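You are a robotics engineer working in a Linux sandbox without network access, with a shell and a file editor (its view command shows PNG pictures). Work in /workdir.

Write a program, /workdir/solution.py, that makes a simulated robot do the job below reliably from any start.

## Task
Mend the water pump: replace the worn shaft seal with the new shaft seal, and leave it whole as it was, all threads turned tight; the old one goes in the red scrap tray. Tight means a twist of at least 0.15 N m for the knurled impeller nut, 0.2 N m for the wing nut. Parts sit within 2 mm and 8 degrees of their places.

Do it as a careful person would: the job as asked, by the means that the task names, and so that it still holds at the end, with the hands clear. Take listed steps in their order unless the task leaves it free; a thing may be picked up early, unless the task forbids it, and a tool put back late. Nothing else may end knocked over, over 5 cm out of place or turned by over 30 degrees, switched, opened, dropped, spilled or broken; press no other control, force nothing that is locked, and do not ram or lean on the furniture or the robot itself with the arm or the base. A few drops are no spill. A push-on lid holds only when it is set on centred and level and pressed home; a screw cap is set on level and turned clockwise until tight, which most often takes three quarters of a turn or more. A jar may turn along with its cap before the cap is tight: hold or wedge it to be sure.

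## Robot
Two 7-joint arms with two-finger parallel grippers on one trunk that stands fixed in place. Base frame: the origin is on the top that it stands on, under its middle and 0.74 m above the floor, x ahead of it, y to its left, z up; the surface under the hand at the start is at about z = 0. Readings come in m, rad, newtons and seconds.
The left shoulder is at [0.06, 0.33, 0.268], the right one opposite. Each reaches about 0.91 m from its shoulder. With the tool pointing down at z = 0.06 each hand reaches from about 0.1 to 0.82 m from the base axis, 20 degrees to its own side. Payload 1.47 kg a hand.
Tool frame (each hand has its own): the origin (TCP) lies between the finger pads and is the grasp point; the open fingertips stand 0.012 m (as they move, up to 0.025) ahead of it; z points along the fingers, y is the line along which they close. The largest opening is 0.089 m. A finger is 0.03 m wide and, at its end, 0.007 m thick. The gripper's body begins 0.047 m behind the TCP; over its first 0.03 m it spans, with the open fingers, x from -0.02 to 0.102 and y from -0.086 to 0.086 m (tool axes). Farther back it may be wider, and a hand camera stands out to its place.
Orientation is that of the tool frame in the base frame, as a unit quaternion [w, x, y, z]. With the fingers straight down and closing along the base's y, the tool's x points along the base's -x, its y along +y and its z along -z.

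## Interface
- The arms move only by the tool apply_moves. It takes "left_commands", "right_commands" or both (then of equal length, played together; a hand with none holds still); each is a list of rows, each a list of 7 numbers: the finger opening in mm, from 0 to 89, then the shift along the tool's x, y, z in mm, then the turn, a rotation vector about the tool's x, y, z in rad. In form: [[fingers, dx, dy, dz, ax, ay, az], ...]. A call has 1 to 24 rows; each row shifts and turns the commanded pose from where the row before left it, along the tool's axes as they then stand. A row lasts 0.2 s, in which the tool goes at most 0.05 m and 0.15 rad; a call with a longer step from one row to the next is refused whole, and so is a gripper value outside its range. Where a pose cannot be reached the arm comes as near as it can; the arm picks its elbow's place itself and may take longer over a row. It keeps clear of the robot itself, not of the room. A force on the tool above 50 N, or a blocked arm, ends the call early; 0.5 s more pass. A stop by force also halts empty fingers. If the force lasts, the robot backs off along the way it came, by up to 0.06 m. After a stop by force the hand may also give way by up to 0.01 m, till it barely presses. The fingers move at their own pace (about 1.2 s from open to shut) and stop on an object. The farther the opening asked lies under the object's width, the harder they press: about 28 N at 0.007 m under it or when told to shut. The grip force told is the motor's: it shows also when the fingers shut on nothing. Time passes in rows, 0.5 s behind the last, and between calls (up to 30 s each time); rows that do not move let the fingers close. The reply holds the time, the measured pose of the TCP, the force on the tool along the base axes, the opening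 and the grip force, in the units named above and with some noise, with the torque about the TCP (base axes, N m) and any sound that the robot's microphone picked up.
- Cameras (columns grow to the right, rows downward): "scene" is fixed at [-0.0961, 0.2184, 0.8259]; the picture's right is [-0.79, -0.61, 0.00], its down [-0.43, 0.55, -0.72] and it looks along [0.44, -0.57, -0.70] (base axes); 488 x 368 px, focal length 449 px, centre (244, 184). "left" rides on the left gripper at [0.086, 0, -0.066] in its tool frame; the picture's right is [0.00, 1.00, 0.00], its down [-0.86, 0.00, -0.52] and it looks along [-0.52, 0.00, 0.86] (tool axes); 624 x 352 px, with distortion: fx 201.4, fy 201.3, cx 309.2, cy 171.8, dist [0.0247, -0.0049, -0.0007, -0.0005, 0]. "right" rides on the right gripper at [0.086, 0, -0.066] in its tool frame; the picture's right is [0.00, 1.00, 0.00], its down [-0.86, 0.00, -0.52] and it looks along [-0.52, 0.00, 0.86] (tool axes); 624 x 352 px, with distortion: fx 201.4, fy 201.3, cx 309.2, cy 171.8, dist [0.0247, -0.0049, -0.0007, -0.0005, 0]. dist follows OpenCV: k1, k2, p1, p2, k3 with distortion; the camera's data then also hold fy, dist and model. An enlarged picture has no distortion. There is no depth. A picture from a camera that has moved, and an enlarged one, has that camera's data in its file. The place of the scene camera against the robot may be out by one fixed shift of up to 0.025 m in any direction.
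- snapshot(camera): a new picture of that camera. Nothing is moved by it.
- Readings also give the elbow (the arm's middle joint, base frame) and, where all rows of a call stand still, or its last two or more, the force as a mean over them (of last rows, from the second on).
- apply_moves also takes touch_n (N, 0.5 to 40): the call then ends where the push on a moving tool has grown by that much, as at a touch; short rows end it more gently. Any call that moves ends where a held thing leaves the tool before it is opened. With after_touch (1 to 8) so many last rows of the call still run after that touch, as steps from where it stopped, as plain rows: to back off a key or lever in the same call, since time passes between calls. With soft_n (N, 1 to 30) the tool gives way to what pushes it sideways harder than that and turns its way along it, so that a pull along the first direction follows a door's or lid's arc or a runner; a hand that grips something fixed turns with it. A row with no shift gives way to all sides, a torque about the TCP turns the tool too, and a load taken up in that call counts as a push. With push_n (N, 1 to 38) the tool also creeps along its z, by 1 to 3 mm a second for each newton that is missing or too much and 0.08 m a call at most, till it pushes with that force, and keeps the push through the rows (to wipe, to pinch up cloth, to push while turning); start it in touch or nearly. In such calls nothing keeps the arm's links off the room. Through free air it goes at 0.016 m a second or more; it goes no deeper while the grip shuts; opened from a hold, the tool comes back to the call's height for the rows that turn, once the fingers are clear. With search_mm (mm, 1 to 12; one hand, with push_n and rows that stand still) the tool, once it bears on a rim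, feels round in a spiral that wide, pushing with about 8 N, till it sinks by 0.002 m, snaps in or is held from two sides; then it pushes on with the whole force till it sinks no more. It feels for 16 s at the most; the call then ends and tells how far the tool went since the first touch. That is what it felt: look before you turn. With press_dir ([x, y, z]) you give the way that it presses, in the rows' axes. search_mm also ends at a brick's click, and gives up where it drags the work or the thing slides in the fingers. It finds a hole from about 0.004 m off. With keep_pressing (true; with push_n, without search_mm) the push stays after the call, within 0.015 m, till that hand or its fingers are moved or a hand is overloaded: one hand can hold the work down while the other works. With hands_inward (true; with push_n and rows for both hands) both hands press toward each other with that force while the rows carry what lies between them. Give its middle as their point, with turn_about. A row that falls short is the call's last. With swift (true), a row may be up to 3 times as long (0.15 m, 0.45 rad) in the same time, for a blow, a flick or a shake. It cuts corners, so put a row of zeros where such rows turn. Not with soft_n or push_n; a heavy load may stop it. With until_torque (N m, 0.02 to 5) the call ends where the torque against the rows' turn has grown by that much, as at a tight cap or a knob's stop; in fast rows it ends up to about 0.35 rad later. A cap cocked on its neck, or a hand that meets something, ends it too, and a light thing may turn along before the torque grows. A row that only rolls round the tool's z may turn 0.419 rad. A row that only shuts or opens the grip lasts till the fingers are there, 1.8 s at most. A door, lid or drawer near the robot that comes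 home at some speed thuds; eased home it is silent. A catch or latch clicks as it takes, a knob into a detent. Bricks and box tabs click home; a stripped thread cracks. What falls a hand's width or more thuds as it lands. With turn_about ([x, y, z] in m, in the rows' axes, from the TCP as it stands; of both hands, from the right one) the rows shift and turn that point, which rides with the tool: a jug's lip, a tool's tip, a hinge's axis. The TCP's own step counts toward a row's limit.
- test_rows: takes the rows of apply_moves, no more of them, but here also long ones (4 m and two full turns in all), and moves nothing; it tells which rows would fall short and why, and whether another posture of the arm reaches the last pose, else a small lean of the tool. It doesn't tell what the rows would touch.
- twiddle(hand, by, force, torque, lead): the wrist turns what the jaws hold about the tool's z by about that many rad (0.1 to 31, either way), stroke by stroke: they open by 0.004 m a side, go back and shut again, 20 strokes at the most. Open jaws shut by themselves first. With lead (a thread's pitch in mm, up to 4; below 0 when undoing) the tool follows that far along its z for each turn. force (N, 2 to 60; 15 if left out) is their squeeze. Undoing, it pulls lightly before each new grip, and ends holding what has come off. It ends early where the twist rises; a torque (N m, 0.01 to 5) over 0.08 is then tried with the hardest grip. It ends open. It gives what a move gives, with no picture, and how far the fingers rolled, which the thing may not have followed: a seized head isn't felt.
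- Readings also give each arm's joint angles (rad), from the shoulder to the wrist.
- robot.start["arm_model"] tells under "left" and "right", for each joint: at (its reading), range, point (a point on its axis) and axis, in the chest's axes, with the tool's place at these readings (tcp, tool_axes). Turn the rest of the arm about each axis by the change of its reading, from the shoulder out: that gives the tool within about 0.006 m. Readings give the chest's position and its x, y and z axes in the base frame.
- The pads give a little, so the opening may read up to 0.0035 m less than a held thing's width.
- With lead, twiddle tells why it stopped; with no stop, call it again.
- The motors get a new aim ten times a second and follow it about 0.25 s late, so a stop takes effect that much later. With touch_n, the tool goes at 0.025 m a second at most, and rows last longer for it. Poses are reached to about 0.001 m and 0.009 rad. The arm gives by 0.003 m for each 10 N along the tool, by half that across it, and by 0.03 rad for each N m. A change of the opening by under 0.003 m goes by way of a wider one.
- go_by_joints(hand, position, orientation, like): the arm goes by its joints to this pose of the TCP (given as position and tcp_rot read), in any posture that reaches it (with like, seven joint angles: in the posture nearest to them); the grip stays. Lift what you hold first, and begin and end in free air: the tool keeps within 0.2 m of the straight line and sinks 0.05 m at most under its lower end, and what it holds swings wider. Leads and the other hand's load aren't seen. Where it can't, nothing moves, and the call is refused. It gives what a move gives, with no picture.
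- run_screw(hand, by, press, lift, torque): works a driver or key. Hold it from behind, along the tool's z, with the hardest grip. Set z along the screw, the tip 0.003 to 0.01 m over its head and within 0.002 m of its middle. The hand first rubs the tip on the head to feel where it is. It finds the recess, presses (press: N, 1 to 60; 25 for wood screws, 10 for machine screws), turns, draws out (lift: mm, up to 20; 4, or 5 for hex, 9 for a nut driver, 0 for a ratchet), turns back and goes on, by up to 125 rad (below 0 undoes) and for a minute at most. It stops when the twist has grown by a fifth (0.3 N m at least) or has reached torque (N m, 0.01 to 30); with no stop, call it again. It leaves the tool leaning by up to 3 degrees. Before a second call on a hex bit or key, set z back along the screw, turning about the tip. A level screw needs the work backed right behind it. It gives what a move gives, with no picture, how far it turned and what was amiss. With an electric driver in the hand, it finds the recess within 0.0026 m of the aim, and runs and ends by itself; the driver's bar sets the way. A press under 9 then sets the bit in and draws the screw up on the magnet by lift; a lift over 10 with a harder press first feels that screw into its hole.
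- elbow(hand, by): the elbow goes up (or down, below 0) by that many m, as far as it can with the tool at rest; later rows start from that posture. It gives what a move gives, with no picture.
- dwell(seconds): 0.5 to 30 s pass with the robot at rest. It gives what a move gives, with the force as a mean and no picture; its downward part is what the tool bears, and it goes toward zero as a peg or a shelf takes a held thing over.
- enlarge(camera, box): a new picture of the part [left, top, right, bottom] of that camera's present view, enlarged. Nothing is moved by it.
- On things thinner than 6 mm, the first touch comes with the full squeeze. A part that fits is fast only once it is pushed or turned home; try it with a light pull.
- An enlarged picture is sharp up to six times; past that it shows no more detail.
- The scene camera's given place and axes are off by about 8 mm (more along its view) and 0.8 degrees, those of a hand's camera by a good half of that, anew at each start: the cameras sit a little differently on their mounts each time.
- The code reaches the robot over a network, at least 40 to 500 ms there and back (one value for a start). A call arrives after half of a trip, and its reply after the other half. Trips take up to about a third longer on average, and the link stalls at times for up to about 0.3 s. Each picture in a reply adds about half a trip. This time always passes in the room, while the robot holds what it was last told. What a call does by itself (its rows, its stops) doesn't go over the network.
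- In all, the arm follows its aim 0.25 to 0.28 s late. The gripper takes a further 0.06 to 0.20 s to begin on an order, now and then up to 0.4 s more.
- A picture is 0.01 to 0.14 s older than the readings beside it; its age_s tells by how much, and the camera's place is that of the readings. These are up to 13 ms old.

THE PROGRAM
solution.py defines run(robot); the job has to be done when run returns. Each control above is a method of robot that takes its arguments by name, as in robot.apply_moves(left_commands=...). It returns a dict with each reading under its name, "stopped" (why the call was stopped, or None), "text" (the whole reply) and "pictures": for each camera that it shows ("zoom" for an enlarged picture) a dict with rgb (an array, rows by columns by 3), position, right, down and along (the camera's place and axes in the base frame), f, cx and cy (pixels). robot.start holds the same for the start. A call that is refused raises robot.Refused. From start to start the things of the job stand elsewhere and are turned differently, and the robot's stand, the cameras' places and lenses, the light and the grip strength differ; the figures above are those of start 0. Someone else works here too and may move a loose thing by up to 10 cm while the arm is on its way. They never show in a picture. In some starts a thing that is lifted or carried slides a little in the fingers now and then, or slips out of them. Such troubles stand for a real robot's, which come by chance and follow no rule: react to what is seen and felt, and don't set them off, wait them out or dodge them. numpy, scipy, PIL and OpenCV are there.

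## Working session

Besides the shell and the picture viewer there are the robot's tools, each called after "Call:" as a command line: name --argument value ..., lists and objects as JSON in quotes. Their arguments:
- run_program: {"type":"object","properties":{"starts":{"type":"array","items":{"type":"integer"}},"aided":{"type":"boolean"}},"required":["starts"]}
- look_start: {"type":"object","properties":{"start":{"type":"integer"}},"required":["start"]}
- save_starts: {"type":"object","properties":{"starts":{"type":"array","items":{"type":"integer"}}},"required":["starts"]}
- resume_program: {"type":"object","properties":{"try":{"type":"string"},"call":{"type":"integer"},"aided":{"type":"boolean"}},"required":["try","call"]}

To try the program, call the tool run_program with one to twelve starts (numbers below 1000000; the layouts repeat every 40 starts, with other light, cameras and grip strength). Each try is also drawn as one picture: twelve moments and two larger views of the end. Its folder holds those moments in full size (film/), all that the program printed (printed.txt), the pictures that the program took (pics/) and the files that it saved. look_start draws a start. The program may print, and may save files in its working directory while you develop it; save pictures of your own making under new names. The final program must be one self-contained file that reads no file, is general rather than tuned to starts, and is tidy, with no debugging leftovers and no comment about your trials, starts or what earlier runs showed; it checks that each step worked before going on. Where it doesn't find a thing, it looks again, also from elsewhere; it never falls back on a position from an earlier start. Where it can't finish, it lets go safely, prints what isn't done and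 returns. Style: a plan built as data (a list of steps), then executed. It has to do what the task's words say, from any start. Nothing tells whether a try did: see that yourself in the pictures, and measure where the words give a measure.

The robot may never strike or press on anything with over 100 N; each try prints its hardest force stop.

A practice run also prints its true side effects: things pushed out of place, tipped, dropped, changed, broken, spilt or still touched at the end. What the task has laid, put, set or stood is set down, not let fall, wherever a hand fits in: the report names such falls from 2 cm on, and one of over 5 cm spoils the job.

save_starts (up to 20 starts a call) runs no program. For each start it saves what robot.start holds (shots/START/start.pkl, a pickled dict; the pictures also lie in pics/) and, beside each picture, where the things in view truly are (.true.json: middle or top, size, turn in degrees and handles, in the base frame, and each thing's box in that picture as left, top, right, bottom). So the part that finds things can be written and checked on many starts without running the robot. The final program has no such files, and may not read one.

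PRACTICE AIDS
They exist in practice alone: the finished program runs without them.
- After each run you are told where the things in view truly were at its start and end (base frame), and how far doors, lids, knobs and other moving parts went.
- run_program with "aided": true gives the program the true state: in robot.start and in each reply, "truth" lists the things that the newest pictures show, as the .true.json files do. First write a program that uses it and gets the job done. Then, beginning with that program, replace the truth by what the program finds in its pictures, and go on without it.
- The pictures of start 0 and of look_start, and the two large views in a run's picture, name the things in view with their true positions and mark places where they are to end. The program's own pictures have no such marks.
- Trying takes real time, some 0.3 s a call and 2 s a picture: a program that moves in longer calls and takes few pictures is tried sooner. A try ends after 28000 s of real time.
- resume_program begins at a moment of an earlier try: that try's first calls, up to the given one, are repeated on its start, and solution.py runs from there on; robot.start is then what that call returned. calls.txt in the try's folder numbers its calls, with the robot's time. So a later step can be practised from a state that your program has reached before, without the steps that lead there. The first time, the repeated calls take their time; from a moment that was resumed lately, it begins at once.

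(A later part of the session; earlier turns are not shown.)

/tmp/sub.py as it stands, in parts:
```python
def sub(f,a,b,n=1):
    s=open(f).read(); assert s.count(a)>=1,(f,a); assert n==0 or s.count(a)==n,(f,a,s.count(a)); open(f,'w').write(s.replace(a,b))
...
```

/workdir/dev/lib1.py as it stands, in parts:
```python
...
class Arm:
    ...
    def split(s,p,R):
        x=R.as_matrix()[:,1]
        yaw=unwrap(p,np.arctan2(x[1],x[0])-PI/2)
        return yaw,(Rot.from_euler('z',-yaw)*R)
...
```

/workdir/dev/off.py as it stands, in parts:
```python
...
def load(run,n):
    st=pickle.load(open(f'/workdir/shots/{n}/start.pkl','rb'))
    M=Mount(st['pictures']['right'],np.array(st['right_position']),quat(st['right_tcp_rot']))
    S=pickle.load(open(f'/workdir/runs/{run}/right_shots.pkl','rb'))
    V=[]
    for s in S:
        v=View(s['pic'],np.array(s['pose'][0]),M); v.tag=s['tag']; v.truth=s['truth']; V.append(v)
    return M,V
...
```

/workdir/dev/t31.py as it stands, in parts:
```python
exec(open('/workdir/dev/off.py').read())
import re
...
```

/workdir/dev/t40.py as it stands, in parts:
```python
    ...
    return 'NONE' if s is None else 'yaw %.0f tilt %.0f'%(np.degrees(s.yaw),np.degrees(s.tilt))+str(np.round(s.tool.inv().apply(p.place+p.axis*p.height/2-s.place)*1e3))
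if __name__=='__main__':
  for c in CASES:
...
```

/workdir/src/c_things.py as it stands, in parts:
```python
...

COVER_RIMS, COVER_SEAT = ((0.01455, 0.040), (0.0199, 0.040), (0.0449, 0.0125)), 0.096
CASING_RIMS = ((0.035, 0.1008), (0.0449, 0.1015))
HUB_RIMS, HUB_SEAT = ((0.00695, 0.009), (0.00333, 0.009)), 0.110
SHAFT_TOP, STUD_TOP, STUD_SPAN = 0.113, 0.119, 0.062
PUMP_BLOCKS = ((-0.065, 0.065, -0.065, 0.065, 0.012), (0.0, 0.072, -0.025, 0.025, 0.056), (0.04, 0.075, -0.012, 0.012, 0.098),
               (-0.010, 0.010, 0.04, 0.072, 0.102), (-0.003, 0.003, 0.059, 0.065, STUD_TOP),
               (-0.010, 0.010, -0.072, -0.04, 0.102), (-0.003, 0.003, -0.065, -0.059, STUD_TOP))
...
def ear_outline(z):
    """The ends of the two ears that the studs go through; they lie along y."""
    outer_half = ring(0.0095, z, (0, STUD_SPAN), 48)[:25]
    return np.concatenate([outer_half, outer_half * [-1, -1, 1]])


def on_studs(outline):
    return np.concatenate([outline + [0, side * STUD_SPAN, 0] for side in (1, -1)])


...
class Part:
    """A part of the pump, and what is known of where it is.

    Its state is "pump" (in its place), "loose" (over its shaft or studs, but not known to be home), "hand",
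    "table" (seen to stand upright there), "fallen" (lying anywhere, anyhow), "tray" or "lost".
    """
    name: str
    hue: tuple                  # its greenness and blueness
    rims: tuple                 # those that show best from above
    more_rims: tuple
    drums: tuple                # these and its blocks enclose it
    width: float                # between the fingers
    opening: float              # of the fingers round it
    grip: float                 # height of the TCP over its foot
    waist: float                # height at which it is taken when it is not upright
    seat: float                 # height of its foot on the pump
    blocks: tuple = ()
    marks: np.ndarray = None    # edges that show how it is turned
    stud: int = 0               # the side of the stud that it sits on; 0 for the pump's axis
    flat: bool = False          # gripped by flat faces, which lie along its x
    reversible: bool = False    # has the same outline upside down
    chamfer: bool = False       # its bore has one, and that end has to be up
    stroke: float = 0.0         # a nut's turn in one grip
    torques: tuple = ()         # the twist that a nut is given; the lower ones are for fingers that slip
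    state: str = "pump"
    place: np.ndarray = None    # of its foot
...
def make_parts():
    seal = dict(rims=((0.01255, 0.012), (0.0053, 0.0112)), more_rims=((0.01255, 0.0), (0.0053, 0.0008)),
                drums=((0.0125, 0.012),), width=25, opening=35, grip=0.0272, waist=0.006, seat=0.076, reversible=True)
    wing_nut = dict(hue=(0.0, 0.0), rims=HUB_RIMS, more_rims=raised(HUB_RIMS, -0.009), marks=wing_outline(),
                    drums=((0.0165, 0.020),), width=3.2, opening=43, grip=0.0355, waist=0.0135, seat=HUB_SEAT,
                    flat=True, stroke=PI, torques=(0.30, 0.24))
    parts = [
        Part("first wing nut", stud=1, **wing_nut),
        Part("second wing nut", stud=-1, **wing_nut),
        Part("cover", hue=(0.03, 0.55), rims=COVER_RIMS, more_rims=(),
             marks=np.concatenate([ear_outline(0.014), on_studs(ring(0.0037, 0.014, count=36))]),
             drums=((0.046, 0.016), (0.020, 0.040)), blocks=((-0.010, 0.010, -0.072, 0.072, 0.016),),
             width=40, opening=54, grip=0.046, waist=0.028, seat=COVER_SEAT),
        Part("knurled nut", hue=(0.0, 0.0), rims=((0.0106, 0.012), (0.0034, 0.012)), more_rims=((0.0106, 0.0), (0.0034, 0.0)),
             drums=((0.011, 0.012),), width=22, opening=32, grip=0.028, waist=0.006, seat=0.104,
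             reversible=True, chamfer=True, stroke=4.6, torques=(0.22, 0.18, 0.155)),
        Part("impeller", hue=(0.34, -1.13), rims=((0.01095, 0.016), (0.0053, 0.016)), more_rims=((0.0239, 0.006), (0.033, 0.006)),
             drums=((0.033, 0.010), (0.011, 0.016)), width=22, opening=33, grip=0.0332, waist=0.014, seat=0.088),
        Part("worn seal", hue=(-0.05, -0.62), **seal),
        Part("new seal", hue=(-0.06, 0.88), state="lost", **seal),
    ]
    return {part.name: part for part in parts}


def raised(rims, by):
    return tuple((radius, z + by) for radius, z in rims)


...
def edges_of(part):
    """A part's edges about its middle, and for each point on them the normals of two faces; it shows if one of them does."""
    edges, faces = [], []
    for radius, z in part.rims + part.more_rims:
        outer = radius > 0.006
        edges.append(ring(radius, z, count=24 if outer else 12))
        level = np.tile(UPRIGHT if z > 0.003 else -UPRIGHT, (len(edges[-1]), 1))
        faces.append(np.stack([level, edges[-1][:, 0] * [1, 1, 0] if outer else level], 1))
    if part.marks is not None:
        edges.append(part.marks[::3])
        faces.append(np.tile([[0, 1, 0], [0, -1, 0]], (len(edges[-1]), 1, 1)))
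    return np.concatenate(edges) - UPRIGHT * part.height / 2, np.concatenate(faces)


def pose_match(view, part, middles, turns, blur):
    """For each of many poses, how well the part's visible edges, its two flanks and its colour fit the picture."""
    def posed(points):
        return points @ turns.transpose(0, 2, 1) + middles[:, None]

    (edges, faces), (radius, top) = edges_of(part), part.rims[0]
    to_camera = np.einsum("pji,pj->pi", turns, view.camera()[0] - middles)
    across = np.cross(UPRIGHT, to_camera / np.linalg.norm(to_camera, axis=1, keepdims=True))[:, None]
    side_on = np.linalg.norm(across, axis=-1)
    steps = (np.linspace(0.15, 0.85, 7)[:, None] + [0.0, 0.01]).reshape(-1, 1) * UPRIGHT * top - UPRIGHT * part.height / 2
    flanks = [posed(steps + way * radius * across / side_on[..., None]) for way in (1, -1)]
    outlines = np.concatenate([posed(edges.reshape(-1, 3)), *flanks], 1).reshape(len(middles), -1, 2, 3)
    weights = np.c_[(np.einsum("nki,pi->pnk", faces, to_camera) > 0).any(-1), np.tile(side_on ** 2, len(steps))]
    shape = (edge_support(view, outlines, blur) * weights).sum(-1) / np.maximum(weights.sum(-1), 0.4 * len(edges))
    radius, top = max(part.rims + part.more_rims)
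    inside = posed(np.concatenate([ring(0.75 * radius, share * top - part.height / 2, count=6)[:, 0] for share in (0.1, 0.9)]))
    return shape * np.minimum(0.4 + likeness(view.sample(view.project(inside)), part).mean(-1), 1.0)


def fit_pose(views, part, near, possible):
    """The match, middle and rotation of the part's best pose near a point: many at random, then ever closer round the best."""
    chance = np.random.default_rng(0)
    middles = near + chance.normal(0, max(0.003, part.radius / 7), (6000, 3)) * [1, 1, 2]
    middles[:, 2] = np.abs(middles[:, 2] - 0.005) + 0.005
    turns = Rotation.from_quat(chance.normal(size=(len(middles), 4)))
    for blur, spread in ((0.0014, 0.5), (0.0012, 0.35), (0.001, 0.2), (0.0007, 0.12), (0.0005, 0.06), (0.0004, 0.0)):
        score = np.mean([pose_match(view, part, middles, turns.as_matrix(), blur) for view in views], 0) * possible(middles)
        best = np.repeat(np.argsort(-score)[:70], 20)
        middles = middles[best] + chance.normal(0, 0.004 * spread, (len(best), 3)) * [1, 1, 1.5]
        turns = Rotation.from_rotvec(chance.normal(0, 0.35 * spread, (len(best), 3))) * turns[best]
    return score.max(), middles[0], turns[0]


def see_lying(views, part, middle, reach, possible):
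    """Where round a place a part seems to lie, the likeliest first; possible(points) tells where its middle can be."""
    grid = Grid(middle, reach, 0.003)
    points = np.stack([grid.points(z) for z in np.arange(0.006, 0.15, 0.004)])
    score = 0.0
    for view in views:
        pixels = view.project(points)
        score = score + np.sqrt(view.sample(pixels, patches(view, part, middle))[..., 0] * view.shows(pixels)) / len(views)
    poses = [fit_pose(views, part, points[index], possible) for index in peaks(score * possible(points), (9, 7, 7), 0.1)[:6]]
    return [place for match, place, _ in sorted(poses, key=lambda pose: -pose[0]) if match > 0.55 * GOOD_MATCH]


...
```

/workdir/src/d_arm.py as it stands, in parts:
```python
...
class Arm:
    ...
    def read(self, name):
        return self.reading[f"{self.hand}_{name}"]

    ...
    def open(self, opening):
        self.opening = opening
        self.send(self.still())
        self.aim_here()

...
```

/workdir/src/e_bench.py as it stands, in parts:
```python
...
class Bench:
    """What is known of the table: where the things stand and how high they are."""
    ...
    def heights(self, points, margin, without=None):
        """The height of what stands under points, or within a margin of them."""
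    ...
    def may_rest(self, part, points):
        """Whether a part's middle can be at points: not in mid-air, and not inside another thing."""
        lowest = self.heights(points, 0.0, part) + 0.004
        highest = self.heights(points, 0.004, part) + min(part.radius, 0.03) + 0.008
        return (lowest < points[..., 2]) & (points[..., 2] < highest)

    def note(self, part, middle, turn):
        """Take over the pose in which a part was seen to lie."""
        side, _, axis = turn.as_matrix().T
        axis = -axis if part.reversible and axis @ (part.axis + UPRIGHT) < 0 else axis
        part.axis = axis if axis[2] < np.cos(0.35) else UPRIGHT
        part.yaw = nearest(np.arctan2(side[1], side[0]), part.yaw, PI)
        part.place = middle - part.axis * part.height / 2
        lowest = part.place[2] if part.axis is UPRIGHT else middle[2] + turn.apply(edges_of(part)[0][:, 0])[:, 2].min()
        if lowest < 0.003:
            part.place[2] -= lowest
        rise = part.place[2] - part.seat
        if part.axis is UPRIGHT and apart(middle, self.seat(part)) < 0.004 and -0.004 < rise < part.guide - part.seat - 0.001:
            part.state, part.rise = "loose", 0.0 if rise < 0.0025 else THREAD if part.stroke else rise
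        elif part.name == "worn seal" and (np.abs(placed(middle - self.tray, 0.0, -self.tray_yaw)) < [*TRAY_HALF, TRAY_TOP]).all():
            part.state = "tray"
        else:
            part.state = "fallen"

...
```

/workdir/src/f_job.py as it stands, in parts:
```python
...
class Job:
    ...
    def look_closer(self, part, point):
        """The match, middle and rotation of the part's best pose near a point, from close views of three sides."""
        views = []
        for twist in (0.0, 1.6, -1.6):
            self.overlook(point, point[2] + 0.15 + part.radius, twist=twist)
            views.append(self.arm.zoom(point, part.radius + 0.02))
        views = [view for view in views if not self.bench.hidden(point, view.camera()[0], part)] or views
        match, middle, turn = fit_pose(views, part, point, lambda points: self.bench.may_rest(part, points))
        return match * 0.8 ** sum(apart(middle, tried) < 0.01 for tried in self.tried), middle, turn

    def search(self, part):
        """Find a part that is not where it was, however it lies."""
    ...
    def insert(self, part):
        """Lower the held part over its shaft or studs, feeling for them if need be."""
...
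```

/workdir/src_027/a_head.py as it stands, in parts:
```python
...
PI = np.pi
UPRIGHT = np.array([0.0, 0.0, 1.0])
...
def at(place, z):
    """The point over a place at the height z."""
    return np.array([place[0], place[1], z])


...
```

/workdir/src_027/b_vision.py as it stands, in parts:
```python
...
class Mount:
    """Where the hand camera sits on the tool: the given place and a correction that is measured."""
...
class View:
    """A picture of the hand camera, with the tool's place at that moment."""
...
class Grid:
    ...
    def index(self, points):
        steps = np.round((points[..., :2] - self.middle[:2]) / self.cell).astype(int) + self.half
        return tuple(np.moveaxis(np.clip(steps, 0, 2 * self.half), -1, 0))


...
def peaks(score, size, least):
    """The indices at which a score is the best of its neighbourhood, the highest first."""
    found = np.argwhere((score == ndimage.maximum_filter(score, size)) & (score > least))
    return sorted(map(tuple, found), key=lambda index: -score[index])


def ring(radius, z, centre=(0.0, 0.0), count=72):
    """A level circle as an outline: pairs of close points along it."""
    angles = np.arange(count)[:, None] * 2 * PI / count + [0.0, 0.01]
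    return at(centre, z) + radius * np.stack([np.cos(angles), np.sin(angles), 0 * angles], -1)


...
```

View /tmp/m.png

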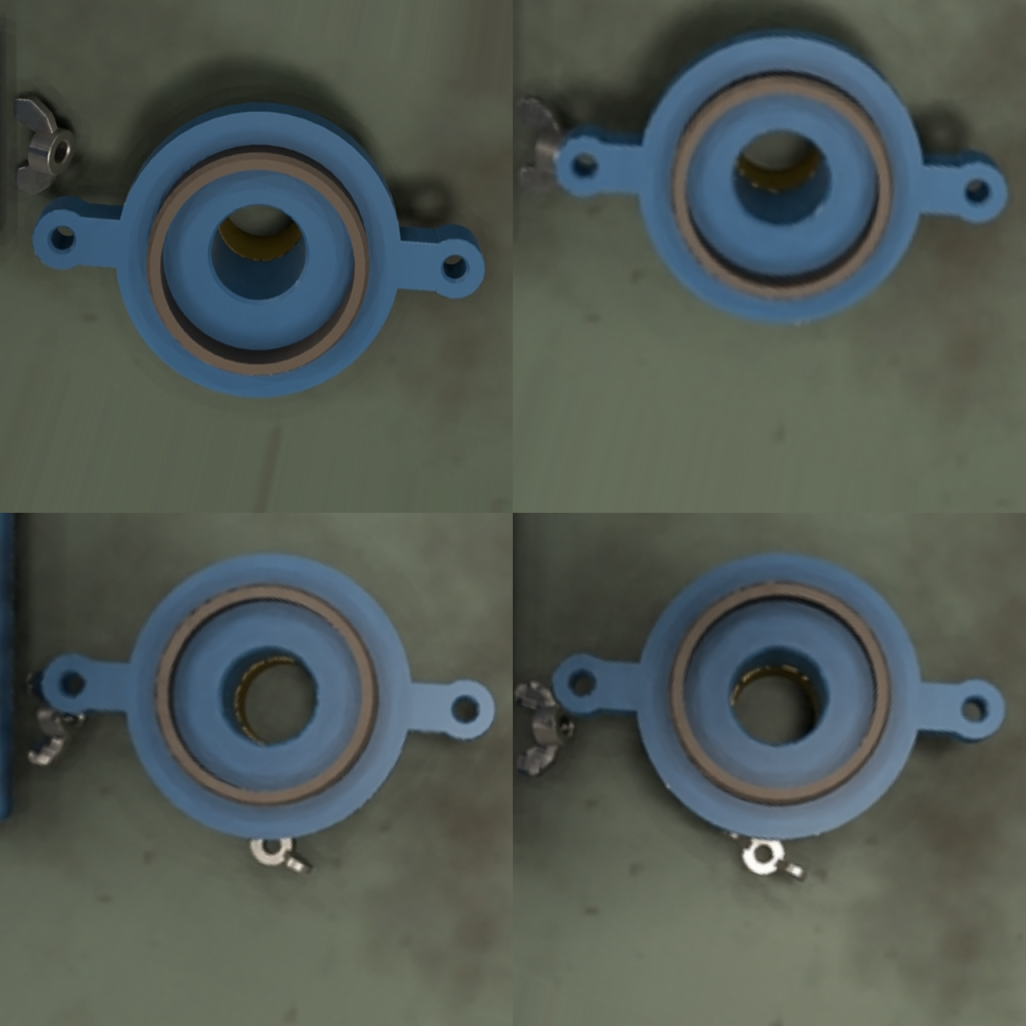

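```bash
cd /workdir; cat > dev/mkcases.py <<'E'
# collects search situations (3 near views + truth) from logs -> /workdir/dev/cases.pkl
import re,glob,pickle,sys,numpy as np
out=[]
for f in sorted(sum([glob.glob('runs/%s_start*/log.txt'%r) for r in sys.argv[1:]],[])):
    run=f.split('/')[1]; name=None; seen=set(); closed=True; first=False
    for l in open(f):
        m=re.search(r'< measure True (\[.*?\]) (\S+)',l)
        if m: pump=np.array(eval(m[1]))/1e3; pyaw=np.radians(float(m[2]))
        m=re.search(r'< tray (\[.*?\]) (\S+)',l)
        if m: tray=np.array(eval(m[1]))/1e3; tyaw=np.radians(float(m[2]))
        if '> lift cover' in l: closed=False
        if '> secure cover' in l: closed=True
        m=re.search(r'> search (.*)',l)
        if m: name=m[1]
        m=re.search(r' (poses|lying) .*TRUE (\[.*?\]) foot \S+ yaw (\S+) tilt (\S+) pic (\d+)',l)
        if m:
            c=np.array(eval(m[2]))/1e3; ks=[]; k=int(m[5]); tcps=[]
            while len(ks)<3 and k>=0:
                d=pickle.load(open(f'runs/{run}/v{k:03d}.pkl','rb'))
                if 250<d['pic']['f']<470: ks.insert(0,k); tcps.append(d['tcp']); last=d
                k-=1
            mid=np.mean(tcps,0)
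            key=(name,tuple(np.round(c*200)))
            if np.hypot(*(mid-c)[:2])<.12 and sum(s==key for s,_ in seen)<2 and (key,tuple(np.round(mid*30))) not in seen:
                seen.add((key,tuple(np.round(mid*30))))
                out.append(dict(run=run,name=name,c=c,tilt=int(m[4]),yaw=float(m[3]),ks=ks,mid=mid,pump=pump,pyaw=pyaw,tray=tray,tyaw=tyaw,closed=closed))
pickle.dump(out,open('dev/cases.pkl','wb')); print(len(out))
E
python3 dev/mkcases.py 023 024 025 026 027 029
cat > dev/t42.py <<'E'
exec(open('/workdir/dev/off.py').read())
CASES=pickle.load(open('/workdir/dev/cases.pkl','rb'))
def getv(run,k):
    d=pickle.load(open(f'/workdir/runs/{run}/v{k:03d}.pkl','rb')); M=Mount.__new__(Mount); M.place=d['place']; M.axes=Rotation.from_quat(d['axes']); M.error=d['error']; return View(d['pic'],d['tcp'],M)
def setup(c):
    b=Bench([np.array([.06,-.33,0]),np.array([.06,.33,0])]); b.pump,b.pump_yaw,b.tray,b.tray_yaw=c['pump'],c['pyaw'],c['tray'],c['tyaw']
    for p in b.parts.values():
        if p.name==c['name'] or (not c['closed'] and p.name not in ('impeller','knurled nut') ) or (not c['closed'] and c['name']!='cover' and (c['name']!='knurled nut')): p.state='lost'
    return b,b.parts[c['name']],[getv(c['run'],k) for k in c['ks']]
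def test(c):
    b,p,V=setup(c); t=time.time(); got=[]
    global fit_pose
    fp=fit_pose
    def rec(*a): r=fp(*a); got.append(r); return r
    fit_pose=rec
    try: see_lying(V,p,at(c['mid'],0.),.14,possible(b,p))
    finally: fit_pose=fp
    got.sort(key=lambda r:-r[0]); good=[k for k,r in enumerate(got) if np.linalg.norm(r[1]-c['c'])<max(.008,p.radius/5)]
    bad=[r[0] for r in got if np.linalg.norm(r[1]-c['c'])>p.radius+.005]
    s='%s %s %s tilt %d: '%(c['run'].replace('_start','/'),c['name'][:11],np.round((c['c']-c['pump'])*1e3).astype(int).tolist(),c['tilt'])
    if good: r=got[good[0]]; s+='rank %d m %.2f err %.1f tilt %.0f'%(good[0],r[0],1e3*np.linalg.norm(r[1]-c['c']),np.degrees(np.arccos(r[2].as_matrix()[2,2])))
    else: s+='MISS (nearest %.0f)'%min([1e3*np.linalg.norm(r[1]-c['c']) for r in got]+[999])
    return s+' false %.2f %.0fs'%(max(bad+[0]),time.time()-t)
def possible(b,p): return b if 'bench' in see_lying.__code__.co_varnames else (lambda x:b.may_rest(p,x))
if __name__=='__main__':
    from multiprocessing import Pool
    sel=[c for c in CASES if (c['name']=='cover')==(sys.argv[1]=='cover')]
    with Pool(2) as P:
        for s in P.imap(test,sel): print(s,flush=True)
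E
export OMP_NUM_THREADS=1; python3 dev/t42.py small | tee /tmp/small0.txt
```

```text
Traceback (most recent call last):
  File "/workdir/dev/mkcases.py", line 26, in <module>
    out.append(dict(run=run,name=name,c=c,tilt=int(m[4]),yaw=float(m[3]),ks=ks,mid=mid,pump=pump,pyaw=pyaw,tray=tray,tyaw=tyaw,closed=closed))
                                                                                                                ^^^^
NameError: name 'tray' is not defined
Traceback (most recent call last):
  File "/workdir/dev/t42.py", line 2, in <module>
    CASES=pickle.load(open('/workdir/dev/cases.pkl','rb'))
                      ~~~~^^^^^^^^^^^^^^^^^^^^^^^^^^^^^^^
FileNotFoundError: [Errno 2] No such file or directory: '/workdir/dev/cases.pkl'
```

```bash
cd /workdir; sed -i 's/closed=True; first=False/closed=True; tray=None; tyaw=0/' dev/mkcases.py; python3 dev/mkcases.py 023 024 025 026 027 029; export OMP_NUM_THREADS=1; timeout 550 python3 dev/t42.py small | tee /tmp/small0.txt
```

```text
50multiprocessing.pool.RemoteTraceback: 
"""
Traceback (most recent call last):
  File "/workdir/dev/t42.py", line 11, in test
    b,p,V=setup(c); t=time.time(); got=[]
          ~~~~~^^^
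  File "/workdir/dev/t42.py", line 9, in setup
    return b,b.parts[c['name']],[getv(c['run'],k) for k in c['ks']]
             ~~~~~~~^^^^^^^^^^^
KeyError: None
"""

The above exception was the direct cause of the following exception:

Traceback (most recent call last):
  File "/workdir/dev/t42.py", line 29, in <module>
    for s in P.imap(test,sel): print(s,flush=True)
             ~~~~~~^^^^^^^^^^
KeyError: None
```

```bash
cd /workdir; sed -i "s/        if m:\$/        if m and name:/" dev/mkcases.py; python3 dev/mkcases.py 023 024 025 026 027 029; export OMP_NUM_THREADS=1; timeout 550 python3 dev/t42.py small | tee /tmp/small0.txt
```

```text
45
026/18 second wing [28, 145, 10] tilt 0: rank 1 m 0.58 err 1.0 tilt 1 false 0.64 28s
026/18 second wing [-150, 66, 6] tilt 115: rank 0 m 0.58 err 1.5 tilt 115 false 0.30 28s
026/18 second wing [-89, 115, 6] tilt 115: rank 1 m 0.57 err 1.5 tilt 113 false 0.58 24s
026/18 second wing [-67, 96, 6] tilt 115: rank 0 m 0.60 err 1.5 tilt 111 false 0.59 24s
026/18 second wing [-88, 94, 6] tilt 115: rank 0 m 0.60 err 0.6 tilt 110 false 0.59 21s
026/20 knurled nut [50, 88, 11] tilt 90: rank 0 m 0.72 err 1.1 tilt 91 false 0.40 13s
027/15 second wing [71, 156, 10] tilt 0: rank 0 m 0.49 err 0.4 tilt 1 false 0.38 21s
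027/15 second wing [71, 156, 10] tilt 0: rank 1 m 0.40 err 0.6 tilt 13 false 0.62 23s
027/17 second wing [28, -110, 6] tilt 115: rank 0 m 0.40 err 1.7 tilt 112 false 0.28 23s
027/17 second wing [28, -110, 6] tilt 115: rank 0 m 0.59 err 1.6 tilt 113 false 0.30 25s
027/17 second wing [31, -111, 7] tilt 90: rank 0 m 0.64 err 1.6 tilt 89 false 0.43 22s
027/17 second wing [88, 253, 6] tilt 115: rank 0 m 0.58 err 1.6 tilt 111 false 0.42 25s
027/17 worn seal [11, -21, 89] tilt 90: rank 0 m 0.58 err 0.2 tilt 91 false 0.21 14s
027/17 worn seal [11, -21, 89] tilt 90: rank 0 m 0.67 err 0.5 tilt 89 false 0.22 14s
027/17 worn seal [12, -15, 89] tilt 90: rank 0 m 0.66 err 1.4 tilt 91 false 0.20 14s
027/22 first wing  [29, 79, 6] tilt 115: rank 0 m 0.32 err 1.4 tilt 109 false 0.29 23s
027/22 first wing  [29, 79, 6] tilt 115: MISS (nearest 12) false 0.28 22s
027/27 knurled nut [56, 86, 11] tilt 90: rank 0 m 0.56 err 0.6 tilt 90 false 0.42 14s
027/27 knurled nut [117, 91, 11] tilt 90: rank 0 m 0.64 err 2.1 tilt 83 false 0.46 14s
027/27 knurled nut [68, 152, 11] tilt 90: rank 0 m 0.62 err 1.7 tilt 81 false 0.41 13s
027/27 knurled nut [66, 159, 11] tilt 90: rank 0 m 0.62 err 3.4 tilt 82 false 0.43 13s
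027/27 knurled nut [66, 157, 11] tilt 90: rank 0 m 0.59 err 2.9 tilt 82 false 0.39 14s
027/27 knurled nut [-29, 133, 11] tilt 90: rank 0 m 0.60 err 1.6 tilt 90 false 0.43 14s
027/27 impeller [19, 32, 110] tilt 0: rank 0 m 0.68 err 0.9 tilt 2 false 0.21 20s
027/27 impeller [19, 32, 110] tilt 0: rank 0 m 0.66 err 0.9 tilt 175 false 0.23 17s
027/30 worn seal [35, -59, 18] tilt 0: MISS (nearest 19) false 0.18 20s
027/39 second wing [61, -139, 6] tilt 115: rank 0 m 0.54 err 1.0 tilt 115 false 0.39 28s
027/39 second wing [61, -139, 6] tilt 115: rank 0 m 0.30 err 0.7 tilt 112 false 0.24 25s
027/4 worn seal [18, -95, 14] tilt 124: rank 0 m 0.74 err 0.4 tilt 122 false 0.21 13s
```

```bash
cd /workdir; cat > /tmp/e.py <<'E'
exec(open('dev/sub.py').read())
sub(C,"((0.01455, 0.040), (0.0199, 0.040), (0.0449, 0.0125))","((0.0199, 0.040), (0.01455, 0.040), (0.0449, 0.0125))")
sub(C,'''    more_rims: tuple
''','''    under_rims: tuple           # those that show from below
''')
sub(C,'''    blocks: tuple = ()
''','''    more_rims: tuple = ()       # others that show from above
    blocks: tuple = ()
''')
sub(C,"more_rims=((0.01255, 0.0), (0.0053, 0.0008))","under_rims=((0.01255, 0.0), (0.0053, 0.0008))")
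sub(C,"more_rims=raised(HUB_RIMS, -0.009)","under_rims=raised(HUB_RIMS, -0.009)")
sub(C,"rims=COVER_RIMS, more_rims=(),","rims=COVER_RIMS,\n             under_rims=((0.0449, 0.0055), (0.0343, 0.0), (0.030, 0.0), (0.0149, 0.0057)),")
sub(C,"more_rims=((0.0106, 0.0), (0.0034, 0.0))","under_rims=((0.0106, 0.0), (0.0034, 0.0))")
sub(C,'''more_rims=((0.0239, 0.006), (0.033, 0.006)),
''','''under_rims=((0.033, 0.0), (0.0053, 0.0)),
             more_rims=((0.0239, 0.006), (0.033, 0.006)),
''')
s=open(C).read()
a=s.index("    edges, faces = [], []\n    for radius, z in part.rims + part.more_rims:"); b=s.index("    return np.concatenate(edges) - UPRIGHT")
s=s[:a]+'''    edges, faces = [], []
    for rims, level in ((part.rims + part.more_rims, UPRIGHT), (part.under_rims, -UPRIGHT)):
        for radius, z in rims:
            edges.append(ring(radius, z, count=24 if radius > 0.006 else 12))
            outward = edges[-1][:, 0] * [1, 1, 0] * (radius == max(rims)[0])
            faces.append(np.stack([np.tile(level, (len(outward), 1)), outward], 1))
    if part.flat:
        edges.append(part.marks[::3])
        faces.append(np.tile([[0, 1, 0], [0, -1, 0]], (len(edges[-1]), 1, 1)))
    elif part.marks is not None:
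        for level, drop in ((UPRIGHT, 0.0), (-UPRIGHT, EAR_THICKNESS)):
            edges.append(part.marks[::3] - UPRIGHT * drop)
            faces.append(np.tile(level, (len(edges[-1]), 2, 1)))
'''+s[b:]
open(C,'w').write(s)
sub(C,"SHAFT_TOP, STUD_TOP, STUD_SPAN = 0.113, 0.119, 0.062\n","SHAFT_TOP, STUD_TOP, STUD_SPAN = 0.113, 0.119, 0.062\nEAR_TOP, EAR_THICKNESS, EAR_RADIUS = 0.014, 0.008, 0.0095\n")
sub(C,"ring(0.0095, z, (0, STUD_SPAN), 48)","ring(EAR_RADIUS, z, (0, STUD_SPAN), 48)")
sub(C,"ear_outline(0.014), on_studs(ring(0.0037, 0.014, count=36))","ear_outline(EAR_TOP), on_studs(ring(0.0037, EAR_TOP, count=36))")
sub(C,"ring(0.75 * radius, share * top","ring(max(0.75 * radius, radius - 0.006), share * top")
sub(C,"0.4 * len(edges))","0.3 * len(edges))")
sub(C,"def fit_pose(views, part, near, possible):","def fit_pose(views, part, near, bench):")
sub(C,"        score = np.mean([pose_match(view, part, middles, turns.as_matrix(), blur) for view in views], 0) * possible(middles)\n",
"        poses = middles, turns.as_matrix()\n        score = np.mean([pose_match(view, part, *poses, blur) for view in views], 0) * bench.may_lie(part, *poses)\n")
sub(C,"def see_lying(views, part, middle, reach, possible):","def see_lying(views, part, middle, reach, bench):")
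sub(C,"the likeliest first; possible(points) tells where its middle can be.","the likeliest first, from views of several sides.")
sub(C,"points[index], possible) for index in peaks(score * possible(points),","points[index], bench) for index in peaks(score * bench.may_rest(part, points),")
sub(J,"lambda points: self.bench.may_rest(part, points))","self.bench)",2)
sub(B,'''    def note(self, part, middle, turn):''','''    def may_lie(self, part, middles, turns):
        """For each pose, 1 if a part can lie so; less by the share of its edges that would be inside other things."""
        edges = edges_of(part)[0][:, 0]
        points = edges[::len(edges) // 16] @ turns.transpose(0, 2, 1) + middles[:, None]
        return self.may_rest(part, middles) * (self.heights(points, 0.0, part) < points[..., 2] + 0.004).mean(-1)

    def note(self, part, middle, turn):''')
E
python3 /tmp/e.py; cat dev/sub.py; export OMP_NUM_THREADS=1; timeout 550 python3 dev/t42.py cover
```

```text
def sub(f,a,b,n=1):
    s=open(f).read(); assert s.count(a)>=1,(f,a); assert n==0 or s.count(a)==n,(f,a,s.count(a)); open(f,'w').write(s.replace(a,b))
A='src/a_head.py'; V='src/b_vision.py'; J='src/f_job.py'; C='src/c_things.py'; B='src/e_bench.py'; D='src/d_arm.py'; G='src/g_plan.py'
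027/0 cover [-89, 190, 28] tilt 133: rank 2 m 0.24 err 2.0 tilt 133 false 0.25 40s
027/0 cover [-89, 190, 28] tilt 133: rank 0 m 0.46 err 1.7 tilt 131 false 0.12 27s
027/15 cover [-185, -22, 20] tilt 180: rank 0 m 0.87 err 1.4 tilt 178 false 0.24 38s
027/15 cover [-185, -22, 20] tilt 180: rank 0 m 0.86 err 1.7 tilt 176 false 0.36 38s
027/22 cover [25, 158, 20] tilt 180: rank 0 m 0.78 err 1.9 tilt 175 false 0.22 35s
027/22 cover [25, 158, 20] tilt 180: rank 0 m 0.58 err 3.4 tilt 178 false 0.25 34s
027/22 cover [48, 155, 20] tilt 180: rank 0 m 0.77 err 3.1 tilt 171 false 0.22 37s
027/22 cover [48, 155, 20] tilt 180: rank 0 m 0.86 err 0.8 tilt 179 false 0.22 44s
027/33 cover [132, 210, 28] tilt 133: rank 0 m 0.42 err 2.4 tilt 130 false 0.18 31s
027/33 cover [132, 210, 28] tilt 133: rank 0 m 0.28 err 2.7 tilt 133 false 0.26 41s
027/35 cover [2, 62, 101] tilt 54: MISS (nearest 60) false 0.20 45s
027/35 cover [2, 62, 101] tilt 54: MISS (nearest 20) false 0.23 47s
027/6 cover [148, 150, 20] tilt 180: rank 0 m 0.75 err 3.5 tilt 167 false 0.19 45s
027/6 cover [148, 150, 20] tilt 180: rank 0 m 0.84 err 1.4 tilt 178 false 0.25 54s
029/1 cover [-2, 41, 134] tilt 3: rank 0 m 0.29 err 7.1 tilt 13 false 0.17 55s
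029/1 cover [-2, 41, 134] tilt 3: rank 4 m 0.18 err 12.2 tilt 15 false 0.20 43s
```

```bash
cd /workdir; cat > /tmp/e.py <<'E'
exec(open('dev/sub.py').read())
s=open(C).read()
a=s.index("    chance = np.random.default_rng(0)\n"); b=s.index("def see_lying(")
s=s[:a]+'''    chance, blur = np.random.default_rng(0), max(0.0014, part.radius / 18)
    middles = near + chance.normal(0, part.radius / 4, (6000, 3)) * [1, 1, 1.5]
    middles[:, 2] = np.abs(middles[:, 2] - 0.005) + 0.005
    turns = Rotation.from_quat(chance.normal(size=(len(middles), 4)))
    while True:
        poses = middles, turns.as_matrix()
        score = np.mean([pose_match(view, part, *poses, blur) for view in views], 0) * bench.may_lie(part, *poses)
        best = np.repeat(np.argsort(-score)[:70], 20)
        if blur < 0.00045:
            return score.max(), middles[best[0]], turns[best[0]]
        steps = chance.normal(0, min(1.4 * blur, 1100 * blur ** 2), (2, len(best), 3))
        spins = chance.uniform(-PI, PI, (len(best), 1)) * (chance.random((len(best), 1)) < 0.2) * UPRIGHT
        middles = middles[best] + steps[0] * [1, 1, 1.5]
        turns = Rotation.from_rotvec(steps[1] / min(part.radius, 0.03)) * turns[best] * Rotation.from_rotvec(spins)
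        blur *= 0.79


'''+s[b:]
open(C,'w').write(s)
sub(B,'''not in mid-air, and not inside another thing."""
        lowest = self.heights(points, 0.0, part) + 0.004
''','''not in mid-air, and not inside another thing, or only as far as it is hollow."""
        lowest = self.heights(points, 0.0, part) + 0.004 - part.height * (part.radius > STUD_SPAN)
''')
E
python3 /tmp/e.py; export OMP_NUM_THREADS=1; timeout 570 python3 dev/t42.py cover
```

```text
027/0 cover [-89, 190, 28] tilt 133: rank 0 m 0.34 err 1.5 tilt 133 false 0.28 82s
027/0 cover [-89, 190, 28] tilt 133: rank 0 m 0.50 err 1.4 tilt 133 false 0.13 71s
027/15 cover [-185, -22, 20] tilt 180: rank 0 m 0.87 err 0.9 tilt 180 false 0.26 65s
027/15 cover [-185, -22, 20] tilt 180: rank 0 m 0.88 err 1.1 tilt 179 false 0.45 63s
027/22 cover [25, 158, 20] tilt 180: rank 0 m 0.82 err 0.7 tilt 178 false 0.26 73s
027/22 cover [25, 158, 20] tilt 180: rank 0 m 0.63 err 1.5 tilt 180 false 0.29 73s
027/22 cover [48, 155, 20] tilt 180: rank 0 m 0.87 err 0.6 tilt 179 false 0.28 59s
027/22 cover [48, 155, 20] tilt 180: rank 0 m 0.87 err 0.8 tilt 179 false 0.29 40s
027/33 cover [132, 210, 28] tilt 133: rank 0 m 0.47 err 4.6 tilt 126 false 0.25 46s
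027/33 cover [132, 210, 28] tilt 133: rank 0 m 0.36 err 2.1 tilt 130 false 0.32 73s
027/35 cover [2, 62, 101] tilt 54: MISS (nearest 57) false 0.24 78s
027/35 cover [2, 62, 101] tilt 54: MISS (nearest 62) false 0.24 87s
027/6 cover [148, 150, 20] tilt 180: rank 0 m 0.87 err 0.8 tilt 179 false 0.23 79s
027/6 cover [148, 150, 20] tilt 180: rank 0 m 0.86 err 0.2 tilt 179 false 0.27 81s
029/1 cover [-2, 41, 134] tilt 3: rank 0 m 0.65 err 0.7 tilt 3 false 0.00 77s
```

```bash
cd /workdir; ls; wc -l src/*.py; cat build.sh
```

```text
build.sh
dev
mont.py
pics
runs
shots
solution.py
src
src_021
src_023
src_024
src_027
start0
summ.py
   44 src/a_head.py
  212 src/b_vision.py
  361 src/c_things.py
  182 src/d_arm.py
  241 src/e_bench.py
  649 src/f_job.py
   52 src/g_plan.py
 1741 total
#!/bin/bash
# build.sh -> final file; build.sh dev [extra.py] -> with tracer
cd /workdir; cat src/[a-z]_*.py > solution.py
if [ "$1" = dev ]; then cat dev/trace.py $2 >> solution.py; fi
python3 -m pyflakes solution.py 2>/dev/null; python3 -c "import ast;ast.parse(open('solution.py').read())"; wc -l solution.py
```

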